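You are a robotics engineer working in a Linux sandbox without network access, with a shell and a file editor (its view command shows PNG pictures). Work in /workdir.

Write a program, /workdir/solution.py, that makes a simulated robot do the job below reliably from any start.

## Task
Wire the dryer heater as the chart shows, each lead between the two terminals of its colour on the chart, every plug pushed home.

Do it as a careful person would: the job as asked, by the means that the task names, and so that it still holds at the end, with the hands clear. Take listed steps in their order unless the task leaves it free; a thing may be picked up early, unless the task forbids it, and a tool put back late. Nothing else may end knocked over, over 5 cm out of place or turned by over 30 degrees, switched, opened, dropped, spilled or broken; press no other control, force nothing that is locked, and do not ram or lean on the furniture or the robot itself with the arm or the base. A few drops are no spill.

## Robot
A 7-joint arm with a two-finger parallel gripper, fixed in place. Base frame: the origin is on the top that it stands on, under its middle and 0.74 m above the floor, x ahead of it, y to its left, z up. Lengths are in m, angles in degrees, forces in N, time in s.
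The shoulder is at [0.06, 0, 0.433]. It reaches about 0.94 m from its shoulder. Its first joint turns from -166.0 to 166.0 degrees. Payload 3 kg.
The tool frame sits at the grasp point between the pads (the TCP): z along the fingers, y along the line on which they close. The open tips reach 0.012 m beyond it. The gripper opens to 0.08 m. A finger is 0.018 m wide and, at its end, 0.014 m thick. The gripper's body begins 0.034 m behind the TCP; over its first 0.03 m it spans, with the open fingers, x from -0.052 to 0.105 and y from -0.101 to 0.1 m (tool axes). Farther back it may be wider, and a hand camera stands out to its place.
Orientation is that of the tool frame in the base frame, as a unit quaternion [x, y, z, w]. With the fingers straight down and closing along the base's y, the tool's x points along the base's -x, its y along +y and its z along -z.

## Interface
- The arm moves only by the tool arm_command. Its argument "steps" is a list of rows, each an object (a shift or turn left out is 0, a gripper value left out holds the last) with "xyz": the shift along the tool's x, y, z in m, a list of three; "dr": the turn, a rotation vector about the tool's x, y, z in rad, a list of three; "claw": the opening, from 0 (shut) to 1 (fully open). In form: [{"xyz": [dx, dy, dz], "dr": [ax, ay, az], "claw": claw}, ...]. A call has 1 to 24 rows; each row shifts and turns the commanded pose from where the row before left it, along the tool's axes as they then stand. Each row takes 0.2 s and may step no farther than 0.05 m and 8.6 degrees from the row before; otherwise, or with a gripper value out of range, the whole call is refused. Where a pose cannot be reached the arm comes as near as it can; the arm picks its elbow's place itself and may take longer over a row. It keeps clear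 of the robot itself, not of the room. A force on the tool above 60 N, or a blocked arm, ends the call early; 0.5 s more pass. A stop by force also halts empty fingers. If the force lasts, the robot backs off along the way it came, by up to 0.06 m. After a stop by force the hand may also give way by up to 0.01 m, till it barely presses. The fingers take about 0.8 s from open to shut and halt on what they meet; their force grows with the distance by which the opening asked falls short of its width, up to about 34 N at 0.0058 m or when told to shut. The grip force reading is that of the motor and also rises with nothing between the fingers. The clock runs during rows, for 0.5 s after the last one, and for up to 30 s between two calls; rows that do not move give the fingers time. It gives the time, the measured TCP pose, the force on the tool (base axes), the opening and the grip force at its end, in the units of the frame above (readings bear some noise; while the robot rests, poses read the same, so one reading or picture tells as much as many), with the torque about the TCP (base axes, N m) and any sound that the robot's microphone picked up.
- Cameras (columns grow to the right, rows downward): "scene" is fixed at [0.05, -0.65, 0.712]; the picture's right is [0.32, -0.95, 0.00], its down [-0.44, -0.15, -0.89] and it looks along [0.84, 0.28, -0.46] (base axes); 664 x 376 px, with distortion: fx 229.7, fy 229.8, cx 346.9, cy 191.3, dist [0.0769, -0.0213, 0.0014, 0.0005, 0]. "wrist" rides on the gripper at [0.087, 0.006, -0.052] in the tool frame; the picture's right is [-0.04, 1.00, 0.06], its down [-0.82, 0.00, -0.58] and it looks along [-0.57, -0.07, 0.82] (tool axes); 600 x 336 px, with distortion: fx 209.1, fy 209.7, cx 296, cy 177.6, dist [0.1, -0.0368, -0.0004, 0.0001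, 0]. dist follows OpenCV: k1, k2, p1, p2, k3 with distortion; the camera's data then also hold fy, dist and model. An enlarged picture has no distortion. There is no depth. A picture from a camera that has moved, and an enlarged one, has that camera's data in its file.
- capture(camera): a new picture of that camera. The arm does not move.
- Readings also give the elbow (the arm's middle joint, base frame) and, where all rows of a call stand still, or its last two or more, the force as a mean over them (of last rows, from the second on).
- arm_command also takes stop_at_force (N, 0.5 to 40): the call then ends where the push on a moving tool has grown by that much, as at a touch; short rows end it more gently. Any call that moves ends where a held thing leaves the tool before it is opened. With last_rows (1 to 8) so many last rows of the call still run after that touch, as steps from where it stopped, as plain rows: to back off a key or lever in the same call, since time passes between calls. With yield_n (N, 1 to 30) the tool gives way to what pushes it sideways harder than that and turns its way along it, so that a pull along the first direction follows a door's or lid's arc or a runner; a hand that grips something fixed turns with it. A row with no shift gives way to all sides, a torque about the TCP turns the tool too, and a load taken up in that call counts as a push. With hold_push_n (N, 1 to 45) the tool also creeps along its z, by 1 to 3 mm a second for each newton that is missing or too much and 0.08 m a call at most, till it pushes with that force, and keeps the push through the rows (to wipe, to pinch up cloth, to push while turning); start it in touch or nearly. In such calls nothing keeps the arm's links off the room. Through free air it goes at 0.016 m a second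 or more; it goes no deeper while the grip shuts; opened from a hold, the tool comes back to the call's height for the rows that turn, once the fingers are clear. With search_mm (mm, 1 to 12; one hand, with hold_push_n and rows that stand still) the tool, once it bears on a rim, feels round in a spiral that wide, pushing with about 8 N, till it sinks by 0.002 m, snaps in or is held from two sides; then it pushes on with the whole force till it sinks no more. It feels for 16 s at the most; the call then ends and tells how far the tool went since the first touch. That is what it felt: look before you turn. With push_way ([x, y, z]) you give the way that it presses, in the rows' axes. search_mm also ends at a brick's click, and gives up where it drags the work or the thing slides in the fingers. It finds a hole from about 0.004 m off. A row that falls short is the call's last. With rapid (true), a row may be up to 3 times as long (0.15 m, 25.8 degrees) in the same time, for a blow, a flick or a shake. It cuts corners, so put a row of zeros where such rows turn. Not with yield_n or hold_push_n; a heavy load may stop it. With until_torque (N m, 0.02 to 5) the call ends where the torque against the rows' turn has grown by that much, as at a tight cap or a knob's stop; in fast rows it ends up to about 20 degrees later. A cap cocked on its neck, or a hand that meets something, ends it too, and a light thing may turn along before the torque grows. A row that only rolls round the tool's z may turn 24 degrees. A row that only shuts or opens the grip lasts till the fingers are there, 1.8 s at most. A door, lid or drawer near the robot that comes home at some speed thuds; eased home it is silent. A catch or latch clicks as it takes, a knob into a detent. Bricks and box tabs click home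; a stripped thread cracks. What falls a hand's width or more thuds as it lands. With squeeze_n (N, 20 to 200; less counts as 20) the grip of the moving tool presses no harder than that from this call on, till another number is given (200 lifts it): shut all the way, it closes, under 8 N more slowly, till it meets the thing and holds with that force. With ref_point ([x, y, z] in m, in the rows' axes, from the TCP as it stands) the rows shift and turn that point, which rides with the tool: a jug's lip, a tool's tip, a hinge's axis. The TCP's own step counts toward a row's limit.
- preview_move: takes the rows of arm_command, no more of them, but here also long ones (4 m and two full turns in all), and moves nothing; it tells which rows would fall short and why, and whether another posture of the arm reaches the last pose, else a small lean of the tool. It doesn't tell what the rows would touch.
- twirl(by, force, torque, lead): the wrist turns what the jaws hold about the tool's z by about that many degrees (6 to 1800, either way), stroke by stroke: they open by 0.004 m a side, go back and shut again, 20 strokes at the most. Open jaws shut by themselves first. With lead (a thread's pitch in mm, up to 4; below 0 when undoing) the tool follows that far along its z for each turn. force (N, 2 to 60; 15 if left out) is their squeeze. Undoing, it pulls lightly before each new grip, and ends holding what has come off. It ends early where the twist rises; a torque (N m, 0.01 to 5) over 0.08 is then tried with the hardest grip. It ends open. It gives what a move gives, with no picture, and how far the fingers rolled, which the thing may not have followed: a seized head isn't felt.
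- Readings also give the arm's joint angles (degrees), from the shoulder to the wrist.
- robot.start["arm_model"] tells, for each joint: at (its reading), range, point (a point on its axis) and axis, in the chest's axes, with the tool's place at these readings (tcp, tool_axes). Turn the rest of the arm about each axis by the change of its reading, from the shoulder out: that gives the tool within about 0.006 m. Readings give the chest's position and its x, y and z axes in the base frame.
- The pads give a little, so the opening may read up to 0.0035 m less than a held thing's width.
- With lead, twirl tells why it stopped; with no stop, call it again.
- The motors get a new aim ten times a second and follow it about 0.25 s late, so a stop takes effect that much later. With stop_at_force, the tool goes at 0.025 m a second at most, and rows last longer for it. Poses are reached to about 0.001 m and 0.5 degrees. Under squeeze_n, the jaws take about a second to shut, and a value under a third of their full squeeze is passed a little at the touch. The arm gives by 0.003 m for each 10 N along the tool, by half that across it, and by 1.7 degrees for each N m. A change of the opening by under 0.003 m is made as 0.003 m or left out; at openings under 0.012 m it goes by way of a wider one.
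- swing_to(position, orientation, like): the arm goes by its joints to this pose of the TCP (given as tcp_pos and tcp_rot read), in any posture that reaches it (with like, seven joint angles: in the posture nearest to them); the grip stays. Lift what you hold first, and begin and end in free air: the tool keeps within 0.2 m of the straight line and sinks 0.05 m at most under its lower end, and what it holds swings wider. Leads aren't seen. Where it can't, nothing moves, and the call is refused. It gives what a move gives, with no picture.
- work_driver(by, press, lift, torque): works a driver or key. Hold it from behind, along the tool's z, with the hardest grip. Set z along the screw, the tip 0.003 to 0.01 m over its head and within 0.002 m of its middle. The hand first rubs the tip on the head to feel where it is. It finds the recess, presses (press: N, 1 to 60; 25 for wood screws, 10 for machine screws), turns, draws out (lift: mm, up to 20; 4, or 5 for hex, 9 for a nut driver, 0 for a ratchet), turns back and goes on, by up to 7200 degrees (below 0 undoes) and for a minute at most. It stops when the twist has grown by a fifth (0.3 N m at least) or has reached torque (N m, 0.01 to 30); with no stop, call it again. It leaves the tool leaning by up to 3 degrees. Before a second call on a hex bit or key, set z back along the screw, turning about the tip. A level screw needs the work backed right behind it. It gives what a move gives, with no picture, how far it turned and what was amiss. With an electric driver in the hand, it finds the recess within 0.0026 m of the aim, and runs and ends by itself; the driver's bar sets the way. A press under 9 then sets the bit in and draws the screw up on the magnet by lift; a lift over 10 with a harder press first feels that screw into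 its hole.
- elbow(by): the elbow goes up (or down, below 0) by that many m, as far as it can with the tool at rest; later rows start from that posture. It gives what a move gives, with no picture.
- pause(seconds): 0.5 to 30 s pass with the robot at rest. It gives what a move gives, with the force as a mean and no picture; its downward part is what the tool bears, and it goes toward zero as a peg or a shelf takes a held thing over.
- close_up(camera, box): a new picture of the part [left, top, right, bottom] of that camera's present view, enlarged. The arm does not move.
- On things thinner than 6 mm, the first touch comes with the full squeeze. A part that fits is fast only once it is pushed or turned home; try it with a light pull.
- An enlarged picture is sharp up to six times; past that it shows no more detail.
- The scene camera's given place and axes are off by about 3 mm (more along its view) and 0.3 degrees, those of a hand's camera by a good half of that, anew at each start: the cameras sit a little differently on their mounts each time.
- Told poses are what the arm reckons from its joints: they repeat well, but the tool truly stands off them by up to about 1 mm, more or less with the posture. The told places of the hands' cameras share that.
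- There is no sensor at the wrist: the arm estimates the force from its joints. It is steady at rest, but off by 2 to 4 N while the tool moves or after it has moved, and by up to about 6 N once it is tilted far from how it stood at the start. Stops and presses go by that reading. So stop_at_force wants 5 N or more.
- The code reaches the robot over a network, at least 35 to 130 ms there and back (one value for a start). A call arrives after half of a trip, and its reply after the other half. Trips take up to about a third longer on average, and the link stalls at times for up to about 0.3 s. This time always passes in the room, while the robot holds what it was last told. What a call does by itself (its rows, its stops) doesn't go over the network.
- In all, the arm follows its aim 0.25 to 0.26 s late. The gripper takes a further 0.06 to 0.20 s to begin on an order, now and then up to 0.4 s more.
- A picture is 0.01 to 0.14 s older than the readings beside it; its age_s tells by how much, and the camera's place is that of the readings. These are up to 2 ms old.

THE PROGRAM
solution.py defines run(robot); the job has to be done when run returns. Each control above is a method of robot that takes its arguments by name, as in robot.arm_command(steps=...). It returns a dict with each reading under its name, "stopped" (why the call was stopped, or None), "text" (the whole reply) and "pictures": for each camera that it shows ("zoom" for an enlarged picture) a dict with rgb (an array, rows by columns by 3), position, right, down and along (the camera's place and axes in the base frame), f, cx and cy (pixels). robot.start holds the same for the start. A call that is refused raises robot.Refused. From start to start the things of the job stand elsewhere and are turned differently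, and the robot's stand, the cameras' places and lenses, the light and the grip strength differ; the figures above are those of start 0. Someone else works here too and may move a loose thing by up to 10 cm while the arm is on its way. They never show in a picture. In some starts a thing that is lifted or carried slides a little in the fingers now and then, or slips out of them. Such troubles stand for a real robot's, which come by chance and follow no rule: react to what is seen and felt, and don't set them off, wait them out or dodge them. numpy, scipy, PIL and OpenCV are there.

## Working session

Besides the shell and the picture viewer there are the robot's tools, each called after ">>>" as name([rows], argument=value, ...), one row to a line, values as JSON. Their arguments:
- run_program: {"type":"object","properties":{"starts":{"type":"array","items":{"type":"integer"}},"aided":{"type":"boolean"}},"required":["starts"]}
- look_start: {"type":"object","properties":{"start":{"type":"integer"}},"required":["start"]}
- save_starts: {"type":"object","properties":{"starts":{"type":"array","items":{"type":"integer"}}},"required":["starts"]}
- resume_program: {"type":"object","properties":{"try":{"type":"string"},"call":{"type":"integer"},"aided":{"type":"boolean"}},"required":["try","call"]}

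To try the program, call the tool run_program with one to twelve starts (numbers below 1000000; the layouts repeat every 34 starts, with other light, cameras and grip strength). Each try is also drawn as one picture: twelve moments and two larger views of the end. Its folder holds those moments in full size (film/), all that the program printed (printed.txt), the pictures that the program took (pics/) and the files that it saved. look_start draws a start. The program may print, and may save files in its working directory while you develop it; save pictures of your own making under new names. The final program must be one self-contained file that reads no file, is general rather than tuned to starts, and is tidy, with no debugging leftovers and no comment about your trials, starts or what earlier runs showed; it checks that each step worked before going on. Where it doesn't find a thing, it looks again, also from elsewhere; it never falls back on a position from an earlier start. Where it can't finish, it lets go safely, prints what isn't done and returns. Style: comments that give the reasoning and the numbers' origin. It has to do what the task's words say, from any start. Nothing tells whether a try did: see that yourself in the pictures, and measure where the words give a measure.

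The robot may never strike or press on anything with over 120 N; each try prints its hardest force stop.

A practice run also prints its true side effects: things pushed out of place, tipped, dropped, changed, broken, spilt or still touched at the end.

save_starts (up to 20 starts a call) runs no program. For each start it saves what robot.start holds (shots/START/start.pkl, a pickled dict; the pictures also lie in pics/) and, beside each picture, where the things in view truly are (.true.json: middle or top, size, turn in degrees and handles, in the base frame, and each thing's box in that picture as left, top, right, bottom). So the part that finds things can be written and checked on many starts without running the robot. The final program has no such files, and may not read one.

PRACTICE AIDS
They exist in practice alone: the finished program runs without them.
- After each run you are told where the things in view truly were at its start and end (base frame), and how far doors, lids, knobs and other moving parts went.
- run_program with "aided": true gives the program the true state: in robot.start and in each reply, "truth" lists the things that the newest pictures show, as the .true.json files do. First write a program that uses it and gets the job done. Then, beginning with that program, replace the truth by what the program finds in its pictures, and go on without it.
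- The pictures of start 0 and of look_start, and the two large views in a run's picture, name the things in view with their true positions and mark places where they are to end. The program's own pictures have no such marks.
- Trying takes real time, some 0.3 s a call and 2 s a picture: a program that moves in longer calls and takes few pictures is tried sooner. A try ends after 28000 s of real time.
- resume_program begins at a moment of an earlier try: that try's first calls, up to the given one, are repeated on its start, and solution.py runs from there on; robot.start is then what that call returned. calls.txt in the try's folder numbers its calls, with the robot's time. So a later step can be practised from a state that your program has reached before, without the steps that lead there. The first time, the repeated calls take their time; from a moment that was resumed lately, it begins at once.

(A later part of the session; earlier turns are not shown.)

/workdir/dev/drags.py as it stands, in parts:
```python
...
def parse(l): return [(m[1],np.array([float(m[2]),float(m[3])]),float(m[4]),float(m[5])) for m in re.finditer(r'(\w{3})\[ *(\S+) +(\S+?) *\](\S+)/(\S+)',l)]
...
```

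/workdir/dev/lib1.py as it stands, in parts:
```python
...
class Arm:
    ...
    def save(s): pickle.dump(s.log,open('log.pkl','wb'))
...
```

>>> run_program(starts=[1043,1044,1045,1046,1047,1048,1049,1050,1051,1052,1053,1075])

```text
start 1043: the program ran to its end; ended at 876 s after 603 calls; force stops 0; side effects: none; picture: runs/057_start1043/film.png
truly, at the start (base frame, m): yellow lead middle [0.232, -0.254, 0.001]; yellow plug middle [0.28, -0.165, 0.004], turned -44.0 degrees; yellow plug middle [0.32, -0.204, 0.004], turned -44.0 degrees; black lead middle [0.272, -0.44, 0.001]; black plug middle [0.306, -0.336, 0.004], turned -29.0 degrees; black plug middle [0.354, -0.386, 0.004], turned -39.0 degrees; red lead middle [0.367, -0.476, 0.001]; red plug middle [0.427, -0.394, 0.004], turned -49.0 degrees; red plug middle [0.461, -0.438, 0.004], turned -53.0 degrees; blue lead middle [0.437, -0.57, 0.001]; blue plug middle [0.502, -0.491, 0.004], turned -56.0 degrees; blue plug middle [0.534, -0.537, 0.004], turned -56.0 degrees
truly, at the end (base frame, m): yellow lead middle [0.387, -0.403, 0.028]; yellow plug middle [0.488, -0.408, 0.041], turned -53.0 degrees; yellow plug middle [0.408, -0.301, 0.041], turned -53.0 degrees; black lead middle [0.317, -0.325, 0.021]; black plug middle [0.337, -0.206, 0.041], turned -53.0 degrees; black plug middle [0.438, -0.34, 0.041], turned -53.0 degrees; red lead middle [0.295, -0.31, 0.023]; red plug middle [0.357, -0.233, 0.041], turned -53.0 degrees; red plug middle [0.387, -0.273, 0.041], turned -53.0 degrees; blue lead middle [0.407, -0.458, 0.022]; blue plug middle [0.458, -0.368, 0.041], turned -53.0 degrees; blue plug middle [0.509, -0.436, 0.041], turned -53.0 degrees
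All eight plugs are home.

start 1044: the program ran to its end; ended at 927 s after 654 calls; force stops 0; side effects: none; picture: runs/057_start1044/film.png
truly, at the start (base frame, m): yellow lead middle [0.537, 0.537, -0.005]; yellow plug middle [0.598, 0.456, -0.001], turned -159.0 degrees; yellow plug middle [0.545, 0.436, -0.001], turned -159.0 degrees; black lead middle [0.382, 0.452, -0.005]; black plug middle [0.417, 0.357, -0.001], turned -176.0 degrees; black plug middle [0.361, 0.353, -0.001], turned -176.0 degrees; red lead middle [0.198, 0.383, -0.005]; red plug middle [0.289, 0.337, -0.001], turned -133.0 degrees; red plug middle [0.251, 0.296, -0.001], turned -133.0 degrees; blue lead middle [0.132, 0.271, -0.005]; blue plug middle [0.22, 0.219, -0.001], turned -137.0 degrees; blue plug middle [0.179, 0.18, -0.001], turned -137.0 degrees
truly, at the end (base frame, m): yellow lead middle [0.318, 0.324, 0.022]; yellow plug middle [0.308, 0.224, 0.036], turned -146.0 degrees; yellow plug middle [0.418, 0.298, 0.035], turned -145.0 degrees; black lead middle [0.397, 0.39, 0.015]; black plug middle [0.515, 0.363, 0.035], turned -146.0 degrees; black plug middle [0.377, 0.27, 0.035], turned -146.0 degrees; red lead middle [0.418, 0.407, 0.02]; red plug middle [0.446, 0.317, 0.035], turned -146.0 degrees; red plug middle [0.487, 0.344, 0.035], turned -146.0 degrees; blue lead middle [0.289, 0.306, 0.027]; blue plug middle [0.279, 0.205, 0.035], turned -146.0 degrees; blue plug middle [0.348, 0.251, 0.035], turned -146.0 degrees; wiring chart middle [0.614, 0.101, 0.136], turned -136.0 degrees
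All eight plugs are home.

start 1045: the program ran to its end; ended at 920 s after 599 calls; force stops 0; side effects: none; picture: runs/057_start1045/film.png
truly, at the start (base frame, m): yellow lead middle [0.28, 0.198, -0.007]; yellow plug middle [0.188, 0.242, -0.003], turned 48.0 degrees; yellow plug middle [0.225, 0.284, -0.003], turned 48.0 degrees; black lead middle [0.404, 0.274, -0.007]; black plug middle [0.309, 0.313, -0.003], turned 52.0 degrees; black plug middle [0.343, 0.357, -0.003], turned 52.0 degrees; red lead middle [0.452, 0.415, -0.007]; red plug middle [0.372, 0.479, -0.003], turned 35.0 degrees; red plug middle [0.418, 0.511, -0.003], turned 35.0 degrees; blue lead middle [0.63, 0.453, -0.007]; blue plug middle [0.532, 0.484, -0.003], turned 57.0 degrees; blue plug middle [0.563, 0.531, -0.003], turned 57.0 degrees
truly, at the end (base frame, m): yellow lead middle [0.405, 0.42, 0.02]; yellow plug middle [0.41, 0.523, 0.035], turned 38.0 degrees; yellow plug middle [0.302, 0.438, 0.035], turned 39.0 degrees; black lead middle [0.327, 0.346, 0.014]; black plug middle [0.206, 0.362, 0.035], turned 39.0 degrees; black plug middle [0.342, 0.469, 0.035], turned 38.0 degrees; red lead middle [0.31, 0.329, 0.019]; red plug middle [0.274, 0.416, 0.035], turned 38.0 degrees; red plug middle [0.234, 0.384, 0.035], turned 38.0 degrees; blue lead middle [0.462, 0.442, 0.017]; blue plug middle [0.37, 0.491, 0.035], turned 38.0 degrees; blue plug middle [0.438, 0.545, 0.035], turned 38.0 degrees; wiring chart middle [0.248, 0.747, 0.126], turned 27.0 degrees
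All eight plugs are home.

start 1046: the program ran to its end; ended at 886 s after 632 calls; force stops 0; side effects: none; picture: runs/057_start1046/film.png
truly, at the start (base frame, m): yellow lead middle [0.054, -0.392, -0.007]; yellow plug middle [0.066, -0.29, -0.003], turned -22.0 degrees; yellow plug middle [0.118, -0.311, -0.003], turned -22.0 degrees; black lead middle [0.188, -0.387, -0.007]; black plug middle [0.248, -0.303, -0.003], turned -52.0 degrees; black plug middle [0.283, -0.347, -0.003], turned -52.0 degrees; red lead middle [0.253, -0.452, -0.007]; red plug middle [0.344, -0.405, -0.003], turned -79.0 degrees; red plug middle [0.355, -0.46, -0.003], turned -79.0 degrees; blue lead middle [0.467, -0.602, -0.007]; blue plug middle [0.487, -0.501, -0.003], turned -27.0 degrees; blue plug middle [0.537, -0.526, -0.003], turned -27.0 degrees
truly, at the end (base frame, m): yellow lead middle [0.286, -0.423, 0.023]; yellow plug middle [0.389, -0.423, 0.036], turned -49.0 degrees; yellow plug middle [0.296, -0.318, 0.036], turned -48.0 degrees; black lead middle [0.205, -0.347, 0.014]; black plug middle [0.213, -0.224, 0.036], turned -48.0 degrees; black plug middle [0.33, -0.357, 0.036], turned -49.0 degrees; red lead middle [0.225, -0.307, 0.014]; red plug middle [0.272, -0.29, 0.036], turned 132.0 degrees; red plug middle [0.237, -0.251, 0.036], turned 131.0 degrees; blue lead middle [0.312, -0.48, 0.015]; blue plug middle [0.354, -0.384, 0.036], turned -48.0 degrees; blue plug middle [0.413, -0.45, 0.036], turned -49.0 degrees; wiring chart middle [0.469, -0.093, 0.125], turned -68.0 degrees
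All eight plugs are home.

start 1047: the program ran to its end; ended at 686 s after 463 calls; force stops 0; side effects: none; picture: runs/057_start1047/film.png
truly, at the start (base frame, m): yellow lead middle [0.255, -0.113, 0.0]; yellow plug middle [0.314, -0.029, 0.003], turned -51.0 degrees; yellow plug middle [0.349, -0.073, 0.003], turned -51.0 degrees; black lead middle [0.404, -0.177, 0.0]; black plug middle [0.414, -0.075, 0.003], turned -21.0 degrees; black plug middle [0.466, -0.095, 0.003], turned -21.0 degrees; red lead middle [0.558, -0.258, 0.0]; red plug middle [0.566, -0.155, 0.003], turned -21.0 degrees; red plug middle [0.619, -0.175, 0.003], turned -21.0 degrees; blue lead middle [0.647, -0.275, 0.0]; blue plug middle [0.665, -0.174, 0.003], turned -26.0 degrees; blue plug middle [0.715, -0.199, 0.003], turned -26.0 degrees
truly, at the end (base frame, m): yellow lead middle [0.544, -0.133, 0.023]; yellow plug middle [0.63, -0.074, 0.042], turned -15.0 degrees; yellow plug middle [0.496, -0.04, 0.042], turned -14.0 degrees; black lead middle [0.44, -0.116, 0.021]; black plug middle [0.377, -0.01, 0.042], turned -14.0 degrees; black plug middle [0.546, -0.053, 0.042], turned -15.0 degrees; red lead middle [0.41, -0.111, 0.024]; red plug middle [0.461, -0.031, 0.042], turned -15.0 degrees; red plug middle [0.412, -0.019, 0.041], turned -14.0 degrees; blue lead middle [0.599, -0.165, 0.022]; blue plug middle [0.58, -0.062, 0.042], turned -14.0 degrees; blue plug middle [0.665, -0.083, 0.042], turned -14.0 degrees; wiring chart middle [0.578, 0.186, 0.14], turned -17.0 degrees
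All eight plugs are home.

start 1048: the program ran to its end; ended at 1065 s after 743 calls; force stops 0; side effects: none; picture: runs/057_start1048/film.png
truly, at the start (base frame, m): yellow lead middle [0.53, 0.599, -0.002]; yellow plug middle [0.592, 0.518, 0.002], turned -158.0 degrees; yellow plug middle [0.54, 0.497, 0.002], turned -158.0 degrees; black lead middle [0.342, 0.454, -0.002]; black plug middle [0.439, 0.416, 0.002], turned -127.0 degrees; black plug middle [0.403, 0.374, 0.002], turned -124.0 degrees; red lead middle [0.255, 0.46, 0.0]; red plug middle [0.357, 0.423, 0.002], turned -122.0 degrees; red plug middle [0.31, 0.379, 0.002], turned -126.0 degrees; blue lead middle [0.143, 0.266, -0.002]; blue plug middle [0.242, 0.237, 0.002], turned -122.0 degrees; blue plug middle [0.212, 0.19, 0.002], turned -122.0 degrees; wiring chart middle [0.534, 0.094, 0.126], turned -130.0 degrees
truly, at the end (base frame, m): yellow lead middle [0.337, 0.368, 0.036]; yellow plug middle [0.335, 0.264, 0.04], turned -142.0 degrees; yellow plug middle [0.442, 0.35, 0.04], turned -141.0 degrees; black lead middle [0.414, 0.438, 0.027]; black plug middle [0.536, 0.426, 0.04], turned -142.0 degrees; black plug middle [0.402, 0.318, 0.039], turned -141.0 degrees; red lead middle [0.43, 0.463, 0.019]; red plug middle [0.509, 0.404, 0.04], turned -141.0 degrees; red plug middle [0.469, 0.372, 0.04], turned -141.0 degrees; blue lead middle [0.281, 0.343, 0.02]; blue plug middle [0.375, 0.296, 0.04], turned -141.0 degrees; blue plug middle [0.308, 0.242, 0.04], turned -141.0 degrees; wiring chart middle [0.534, 0.094, 0.126], turned -130.0 degrees
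All eight plugs are home.

start 1049: the program ran to its end; ended at 943 s after 623 calls; force stops 0; side effects: none; picture: runs/057_start1049/film.png
truly, at the start (base frame, m): yellow lead middle [0.263, 0.256, -0.004]; yellow plug middle [0.176, 0.309, -0.001], turned 43.0 degrees; yellow plug middle [0.216, 0.347, -0.001], turned 43.0 degrees; black lead middle [0.381, 0.317, -0.004]; black plug middle [0.299, 0.378, -0.001], turned 37.0 degrees; black plug middle [0.344, 0.412, -0.001], turned 37.0 degrees; red lead middle [0.44, 0.443, -0.004]; red plug middle [0.35, 0.492, -0.001], turned 46.0 degrees; red plug middle [0.389, 0.532, -0.001], turned 46.0 degrees; blue lead middle [0.525, 0.446, -0.004]; blue plug middle [0.479, 0.537, -0.001], turned 11.0 degrees; blue plug middle [0.534, 0.548, -0.001], turned 11.0 degrees; wiring chart middle [0.113, 0.689, 0.135], turned 32.0 degrees
truly, at the end (base frame, m): yellow lead middle [0.376, 0.449, 0.02]; yellow plug middle [0.362, 0.549, 0.037], turned 49.0 degrees; yellow plug middle [0.272, 0.446, 0.037], turned 49.0 degrees; black lead middle [0.316, 0.363, 0.021]; black plug middle [0.192, 0.355, 0.037], turned 49.0 degrees; black plug middle [0.305, 0.484, 0.037], turned 48.0 degrees; red lead middle [0.298, 0.341, 0.017]; red plug middle [0.248, 0.42, 0.037], turned 48.0 degrees; red plug middle [0.215, 0.382, 0.037], turned 49.0 degrees; blue lead middle [0.428, 0.479, 0.017]; blue plug middle [0.328, 0.511, 0.037], turned 49.0 degrees; blue plug middle [0.385, 0.575, 0.037], turned 49.0 degrees; wiring chart middle [0.113, 0.689, 0.135], turned 32.0 degrees
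All eight plugs are home.

start 1050: the program ran to its end; ended at 784 s after 530 calls; force stops 0; side effects: none; picture: runs/057_start1050/film.png
truly, at the start (base frame, m): yellow lead middle [0.134, -0.305, -0.001]; yellow plug middle [0.207, -0.235, 0.002], turned -62.0 degrees; yellow plug middle [0.233, -0.285, 0.002], turned -62.0 degrees; black lead middle [0.095, -0.501, -0.001]; black plug middle [0.167, -0.429, 0.002], turned -61.0 degrees; black plug middle [0.194, -0.479, 0.002], turned -61.0 degrees; red lead middle [0.095, -0.608, -0.001]; red plug middle [0.162, -0.532, 0.002], turned -58.0 degrees; red plug middle [0.192, -0.579, 0.002], turned -58.0 degrees; blue lead middle [0.246, -0.728, -0.001]; blue plug middle [0.306, -0.645, 0.002], turned -52.0 degrees; blue plug middle [0.34, -0.69, 0.002], turned -52.0 degrees
truly, at the end (base frame, m): yellow lead middle [0.211, -0.522, 0.027]; yellow plug middle [0.302, -0.566, 0.039], turned -77.0 degrees; yellow plug middle [0.271, -0.437, 0.039], turned -76.0 degrees; black lead middle [0.178, -0.424, 0.019]; black plug middle [0.244, -0.322, 0.039], turned -76.0 degrees; black plug middle [0.283, -0.485, 0.039], turned -77.0 degrees; red lead middle [0.17, -0.403, 0.024]; red plug middle [0.263, -0.403, 0.039], turned -77.0 degrees; red plug middle [0.252, -0.356, 0.039], turned -76.0 degrees; blue lead middle [0.208, -0.58, 0.02]; blue plug middle [0.291, -0.518, 0.039], turned -77.0 degrees; blue plug middle [0.31, -0.6, 0.039], turned -77.0 degrees; wiring chart middle [0.564, -0.411, 0.127], turned -87.0 degrees
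All eight plugs are home.

start 1051: the program ran to its end; ended at 1012 s after 725 calls; force stops 0; side effects: none; picture: runs/057_start1051/film.png
truly, at the start (base frame, m): yellow lead middle [0.075, 0.254, -0.004]; yellow plug middle [0.028, 0.344, -0.001], turned 11.0 degrees; yellow plug middle [0.083, 0.355, -0.001], turned 11.0 degrees; black lead middle [0.392, 0.357, -0.003]; black plug middle [0.29, 0.364, -0.001], turned 70.0 degrees; black plug middle [0.31, 0.415, 0.0], turned 71.0 degrees; red lead middle [0.416, 0.394, -0.003]; red plug middle [0.38, 0.485, -0.001], turned 1.0 degrees; red plug middle [0.437, 0.498, -0.001], turned 3.0 degrees; blue lead middle [0.521, 0.515, -0.004]; blue plug middle [0.458, 0.595, -0.001], turned 22.0 degrees; blue plug middle [0.51, 0.616, -0.001], turned 22.0 degrees; wiring chart middle [0.214, 0.753, 0.117], turned 31.0 degrees
truly, at the end (base frame, m): yellow lead middle [0.391, 0.44, 0.024]; yellow plug middle [0.392, 0.541, 0.036], turned 38.0 degrees; yellow plug middle [0.289, 0.459, 0.036], turned 39.0 degrees; black lead middle [0.315, 0.368, 0.016]; black plug middle [0.197, 0.386, 0.036], turned 39.0 degrees; black plug middle [0.327, 0.489, 0.036], turned 38.0 degrees; red lead middle [0.302, 0.349, 0.017]; red plug middle [0.223, 0.407, 0.036], turned 38.0 degrees; red plug middle [0.262, 0.438, 0.036], turned 38.0 degrees; blue lead middle [0.444, 0.461, 0.017]; blue plug middle [0.353, 0.51, 0.036], turned 38.0 degrees; blue plug middle [0.419, 0.562, 0.036], turned 38.0 degrees; wiring chart middle [0.214, 0.753, 0.117], turned 31.0 degrees
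All eight plugs are home.

start 1052: the program ran to its end; ended at 828 s after 581 calls; force stops 0; side effects: none; picture: runs/057_start1052/film.png
truly, at the start (base frame, m): yellow lead middle [0.402, 0.526, -0.006]; yellow plug middle [0.503, 0.533, -0.002], turned -102.0 degrees; yellow plug middle [0.491, 0.478, -0.002], turned -102.0 degrees; black lead middle [0.356, 0.536, -0.004]; black plug middle [0.41, 0.448, -0.002], turned -162.0 degrees; black plug middle [0.36, 0.436, -0.002], turned -161.0 degrees; red lead middle [0.262, 0.366, -0.006]; red plug middle [0.364, 0.356, -0.002], turned -112.0 degrees; red plug middle [0.343, 0.304, -0.002], turned -112.0 degrees; blue lead middle [0.165, 0.245, -0.006]; blue plug middle [0.266, 0.26, -0.002], turned -97.0 degrees; blue plug middle [0.259, 0.205, -0.002], turned -97.0 degrees; wiring chart middle [0.743, 0.257, 0.126], turned -122.0 degrees
truly, at the end (base frame, m): yellow lead middle [0.339, 0.379, 0.035]; yellow plug middle [0.362, 0.265, 0.035], turned -129.0 degrees; yellow plug middle [0.445, 0.369, 0.035], turned 52.0 degrees; black lead middle [0.397, 0.452, 0.018]; black plug middle [0.517, 0.461, 0.034], turned -128.0 degrees; black plug middle [0.414, 0.331, 0.035], turned -129.0 degrees; red lead middle [0.41, 0.468, 0.015]; red plug middle [0.466, 0.396, 0.034], turned -129.0 degrees; red plug middle [0.496, 0.434, 0.035], turned -128.0 degrees; blue lead middle [0.293, 0.331, 0.015]; blue plug middle [0.393, 0.304, 0.034], turned -128.0 degrees; blue plug middle [0.341, 0.238, 0.035], turned -128.0 degrees
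All eight plugs are home.

start 1053: the program ran to its end; ended at 929 s after 619 calls; force stops 0; side effects: none; picture: runs/057_start1053/film.png
truly, at the start (base frame, m): yellow lead middle [0.175, -0.253, -0.007]; yellow plug middle [0.185, -0.151, -0.004], turned -21.0 degrees; yellow plug middle [0.237, -0.172, -0.004], turned -21.0 degrees; black lead middle [0.337, -0.241, -0.007]; black plug middle [0.302, -0.144, -0.004], turned 4.0 degrees; black plug middle [0.358, -0.14, -0.004], turned 4.0 degrees; red lead middle [0.479, -0.255, -0.005]; red plug middle [0.482, -0.155, -0.004], turned -17.0 degrees; red plug middle [0.535, -0.171, -0.004], turned -17.0 degrees; blue lead middle [0.426, -0.332, -0.007]; blue plug middle [0.458, -0.234, -0.004], turned -34.0 degrees; blue plug middle [0.504, -0.265, -0.004], turned -34.0 degrees
truly, at the end (base frame, m): yellow lead middle [0.443, -0.204, 0.023]; yellow plug middle [0.527, -0.144, 0.034], turned -14.0 degrees; yellow plug middle [0.395, -0.11, 0.034], turned -14.0 degrees; black lead middle [0.339, -0.187, 0.013]; black plug middle [0.278, -0.081, 0.034], turned -14.0 degrees; black plug middle [0.444, -0.123, 0.034], turned -15.0 degrees; red lead middle [0.314, -0.181, 0.018]; red plug middle [0.36, -0.102, 0.034], turned -15.0 degrees; red plug middle [0.312, -0.089, 0.034], turned -14.0 degrees; blue lead middle [0.495, -0.234, 0.014]; blue plug middle [0.478, -0.132, 0.034], turned -14.0 degrees; blue plug middle [0.561, -0.153, 0.034], turned -15.0 degrees; wiring chart middle [0.599, 0.128, 0.127], turned -6.0 degrees
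All eight plugs are home.

start 1075: the program ran to its end; ended at 753 s after 557 calls; force stops 0; side effects: none; picture: runs/057_start1075/film.png
truly, at the start (base frame, m): yellow lead middle [0.189, 0.13, -0.002]; yellow plug middle [0.189, 0.232, 0.001], turned -16.0 degrees; yellow plug middle [0.243, 0.217, 0.001], turned -16.0 degrees; black lead middle [0.378, 0.026, -0.002]; black plug middle [0.368, 0.128, 0.001], turned -10.0 degrees; black plug middle [0.423, 0.118, 0.001], turned -10.0 degrees; red lead middle [0.52, 0.049, -0.002]; red plug middle [0.46, 0.132, 0.001], turned 20.0 degrees; red plug middle [0.513, 0.151, 0.001], turned 20.0 degrees; blue lead middle [0.746, 0.201, -0.002]; blue plug middle [0.72, 0.3, 0.001], turned -1.0 degrees; blue plug middle [0.776, 0.299, 0.001], turned -1.0 degrees
truly, at the end (base frame, m): yellow lead middle [0.551, 0.157, 0.023]; yellow plug middle [0.462, 0.231, 0.039], turned 15.0 degrees; yellow plug middle [0.595, 0.264, 0.039], turned 13.0 degrees; black lead middle [0.449, 0.136, 0.021]; black plug middle [0.344, 0.201, 0.039], turned 14.0 degrees; black plug middle [0.511, 0.243, 0.039], turned 14.0 degrees; red lead middle [0.43, 0.124, 0.019]; red plug middle [0.378, 0.209, 0.039], turned 14.0 degrees; red plug middle [0.428, 0.222, 0.039], turned 15.0 degrees; blue lead middle [0.611, 0.17, 0.019]; blue plug middle [0.546, 0.252, 0.039], turned 14.0 degrees; blue plug middle [0.63, 0.273, 0.039], turned 14.0 degrees; wiring chart middle [0.394, 0.473, 0.128], turned 20.0 degrees
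All eight plugs are home.
```

```bash
cd /workdir && md5sum solution.py dev/final_candidate.py && wc -l solution.py && python -c "import ast;ast.parse(open('solution.py').read());print('ok')" && grep -nE "open\(|pickle|np\.load|imread|imwrite|truth|dbg" solution.py | head; ls runs | grep ^057; ls runs/057_start1075; cat dev/line2 | head -40
```

```text
5a37b67d2247590fb5994f0cb4321fb7  solution.py
5a37b67d2247590fb5994f0cb4321fb7  dev/final_candidate.py
1749 solution.py
ok
057_start1043
057_start1044
057_start1045
057_start1046
057_start1047
057_start1048
057_start1049
057_start1050
057_start1051
057_start1052
057_start1053
057_start1075
calls.txt
film
film.png
pics
printed.txt
solution.py
#!/usr/bin/env python3
# stdin: start, then x y (mm) of the plugs in the order yellow, black, red, blue
import sys,numpy as np
for l in sys.stdin:
    s,*v=l.split();p=np.array(v,float).reshape(8,2);p-=p.mean(0);a,n=np.linalg.svd(p)[2]
    o=''.join('YYKKRRBB'[k] for k in np.argsort(p@a));print(s,'%.1f'%abs(p@n).max(),'ok' if 'KRRYKBYB' in (o,o[::-1]) else o,end=' | ')
```

View /workdir/runs/057_start1075/film.png

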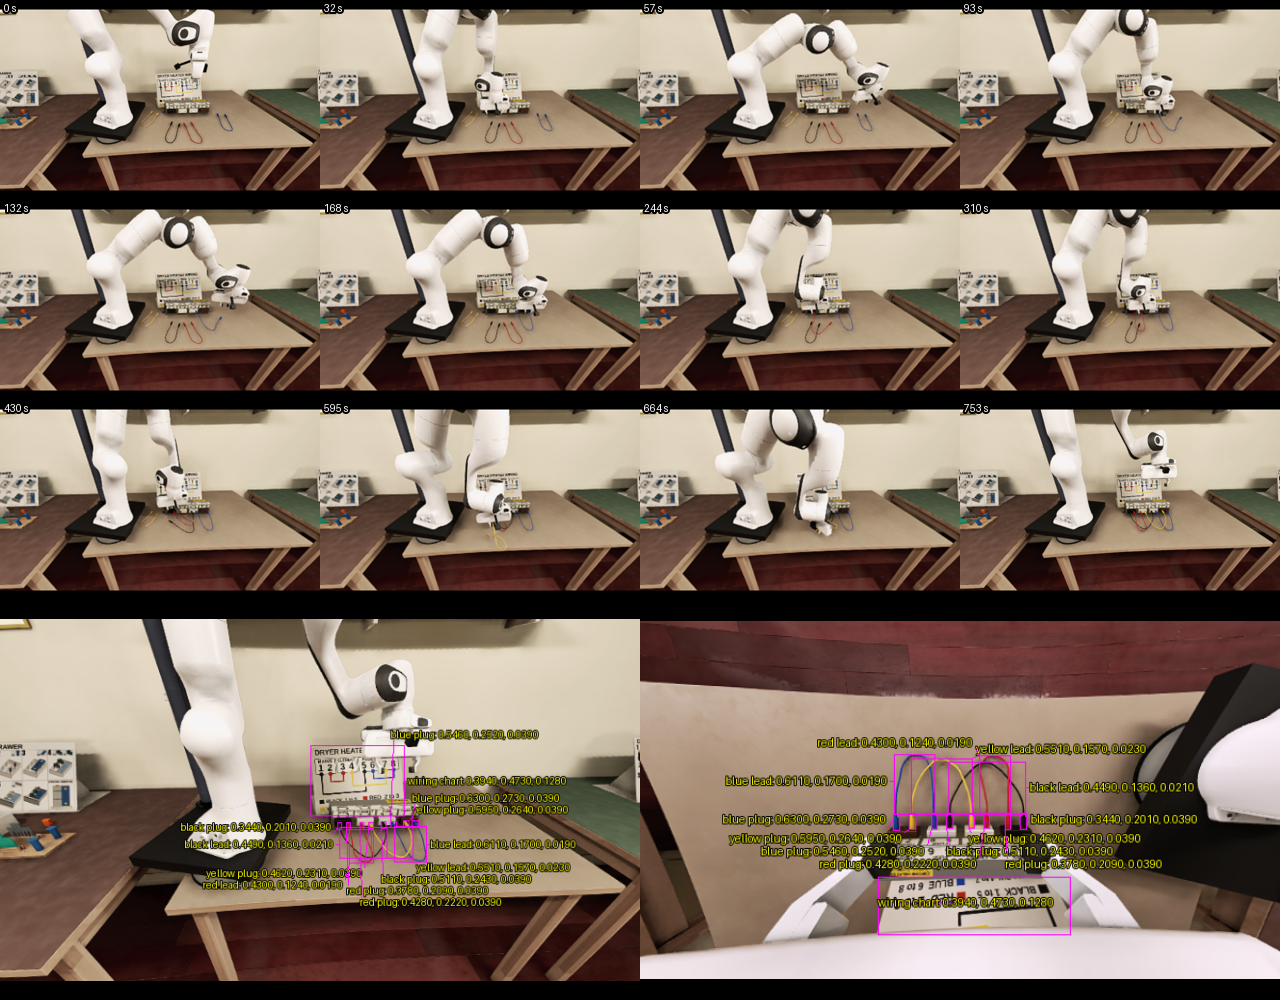

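```bash
cd /workdir && for d in runs/057_*; do echo "$d $(md5sum < $d/solution.py | cut -c1-8) :: $(tr '\n' '|' < $d/printed.txt | cut -c1-600)"; done
python - <<'E'
from PIL import Image, ImageDraw
import glob
ds=sorted(glob.glob('runs/057_*'))
for n in range(2):
    m=Image.new('RGB',(1280,3*362))
    for i,d in enumerate(ds[6*n:6*n+6]):
        im=Image.open(d+'/film.png').convert('RGB').crop((640,619,1280,981))
        ImageDraw.Draw(im).text((5,5),d,fill='white')
        m.paste(im,(640*(i%2),362*(i//2)))
    m.save(f'/tmp/ends{n}.png')
E
```

```text
runs/057_start1043 5a37b67d :: All eight plugs are home.|
runs/057_start1044 5a37b67d :: All eight plugs are home.|
runs/057_start1045 5a37b67d :: All eight plugs are home.|
runs/057_start1046 5a37b67d :: All eight plugs are home.|
runs/057_start1047 5a37b67d :: All eight plugs are home.|
runs/057_start1048 5a37b67d :: All eight plugs are home.|
runs/057_start1049 5a37b67d :: All eight plugs are home.|
runs/057_start1050 5a37b67d :: All eight plugs are home.|
runs/057_start1051 5a37b67d :: All eight plugs are home.|
runs/057_start1052 5a37b67d :: All eight plugs are home.|
runs/057_start1053 5a37b67d :: All eight plugs are home.|
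runs/057_start1075 5a37b67d :: All eight plugs are home.|
```

View /tmp/ends0.png

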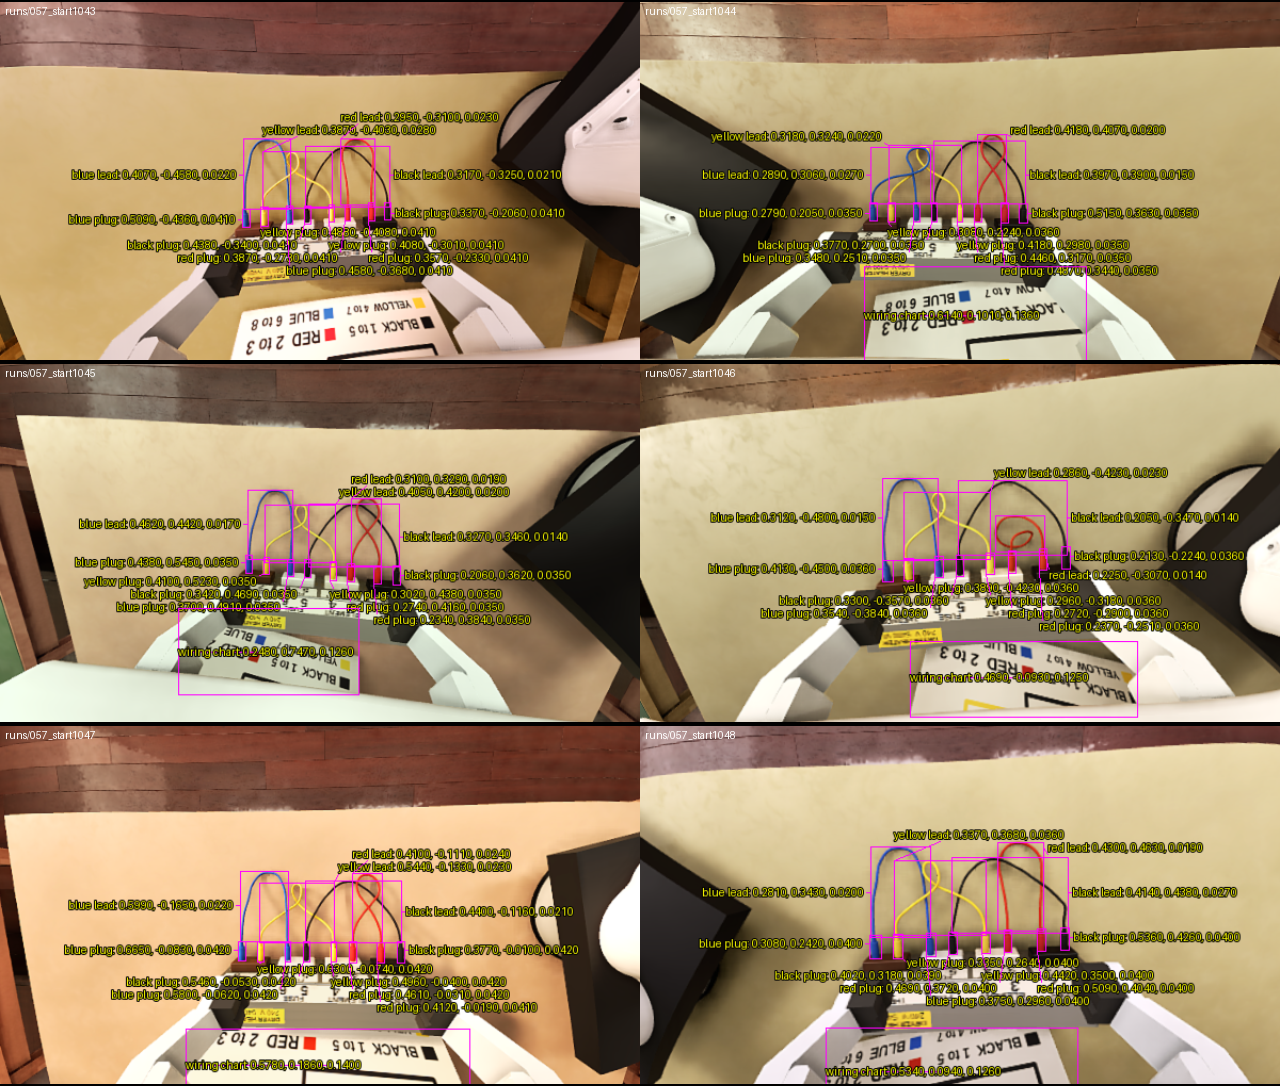

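View /tmp/ends1.png

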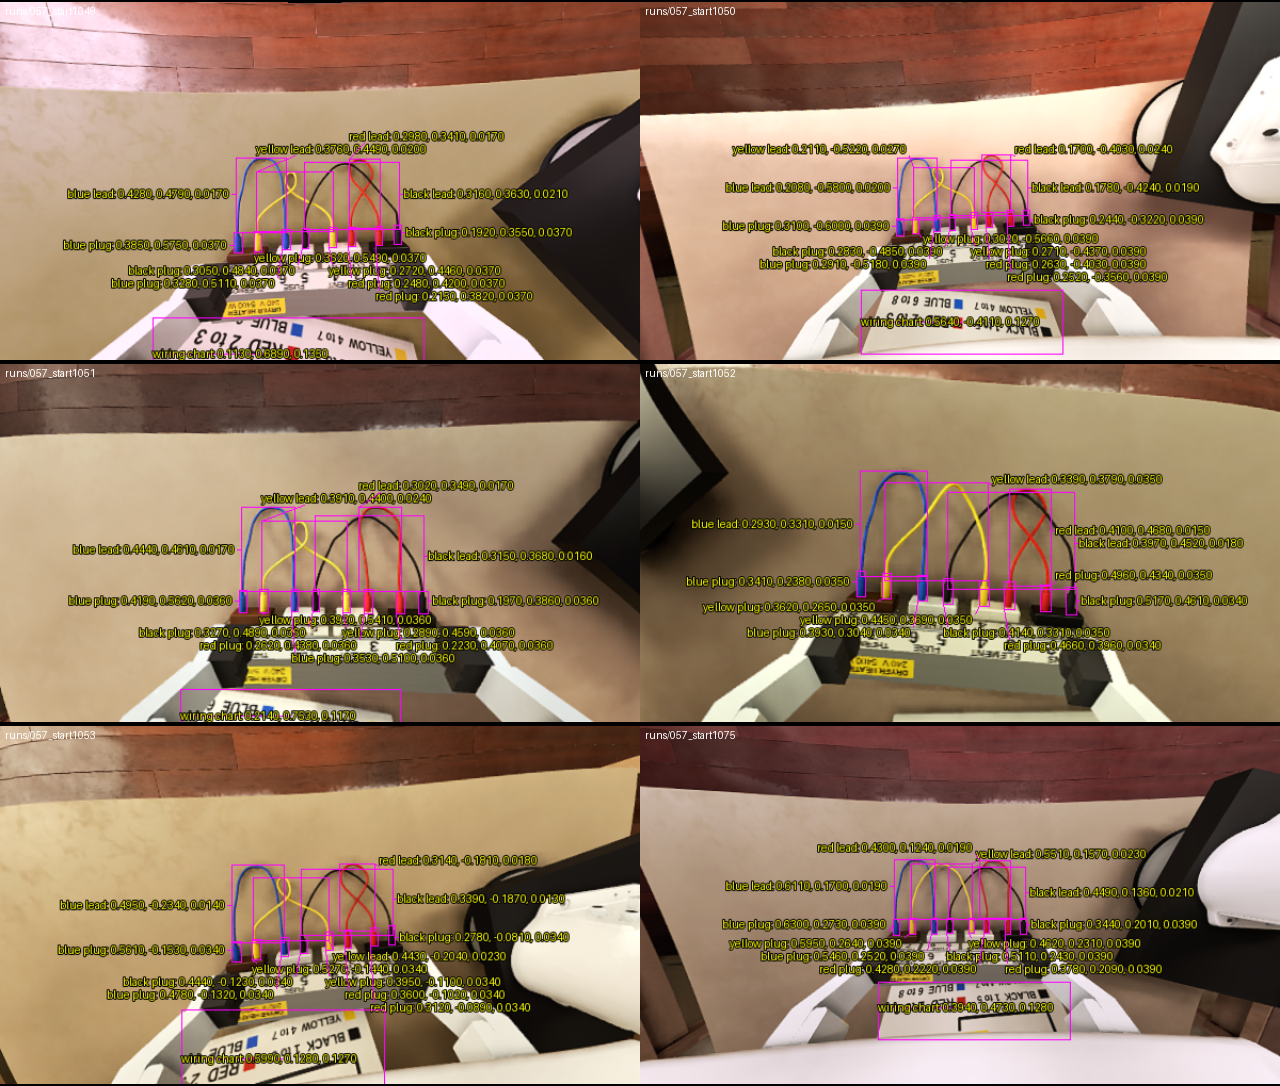

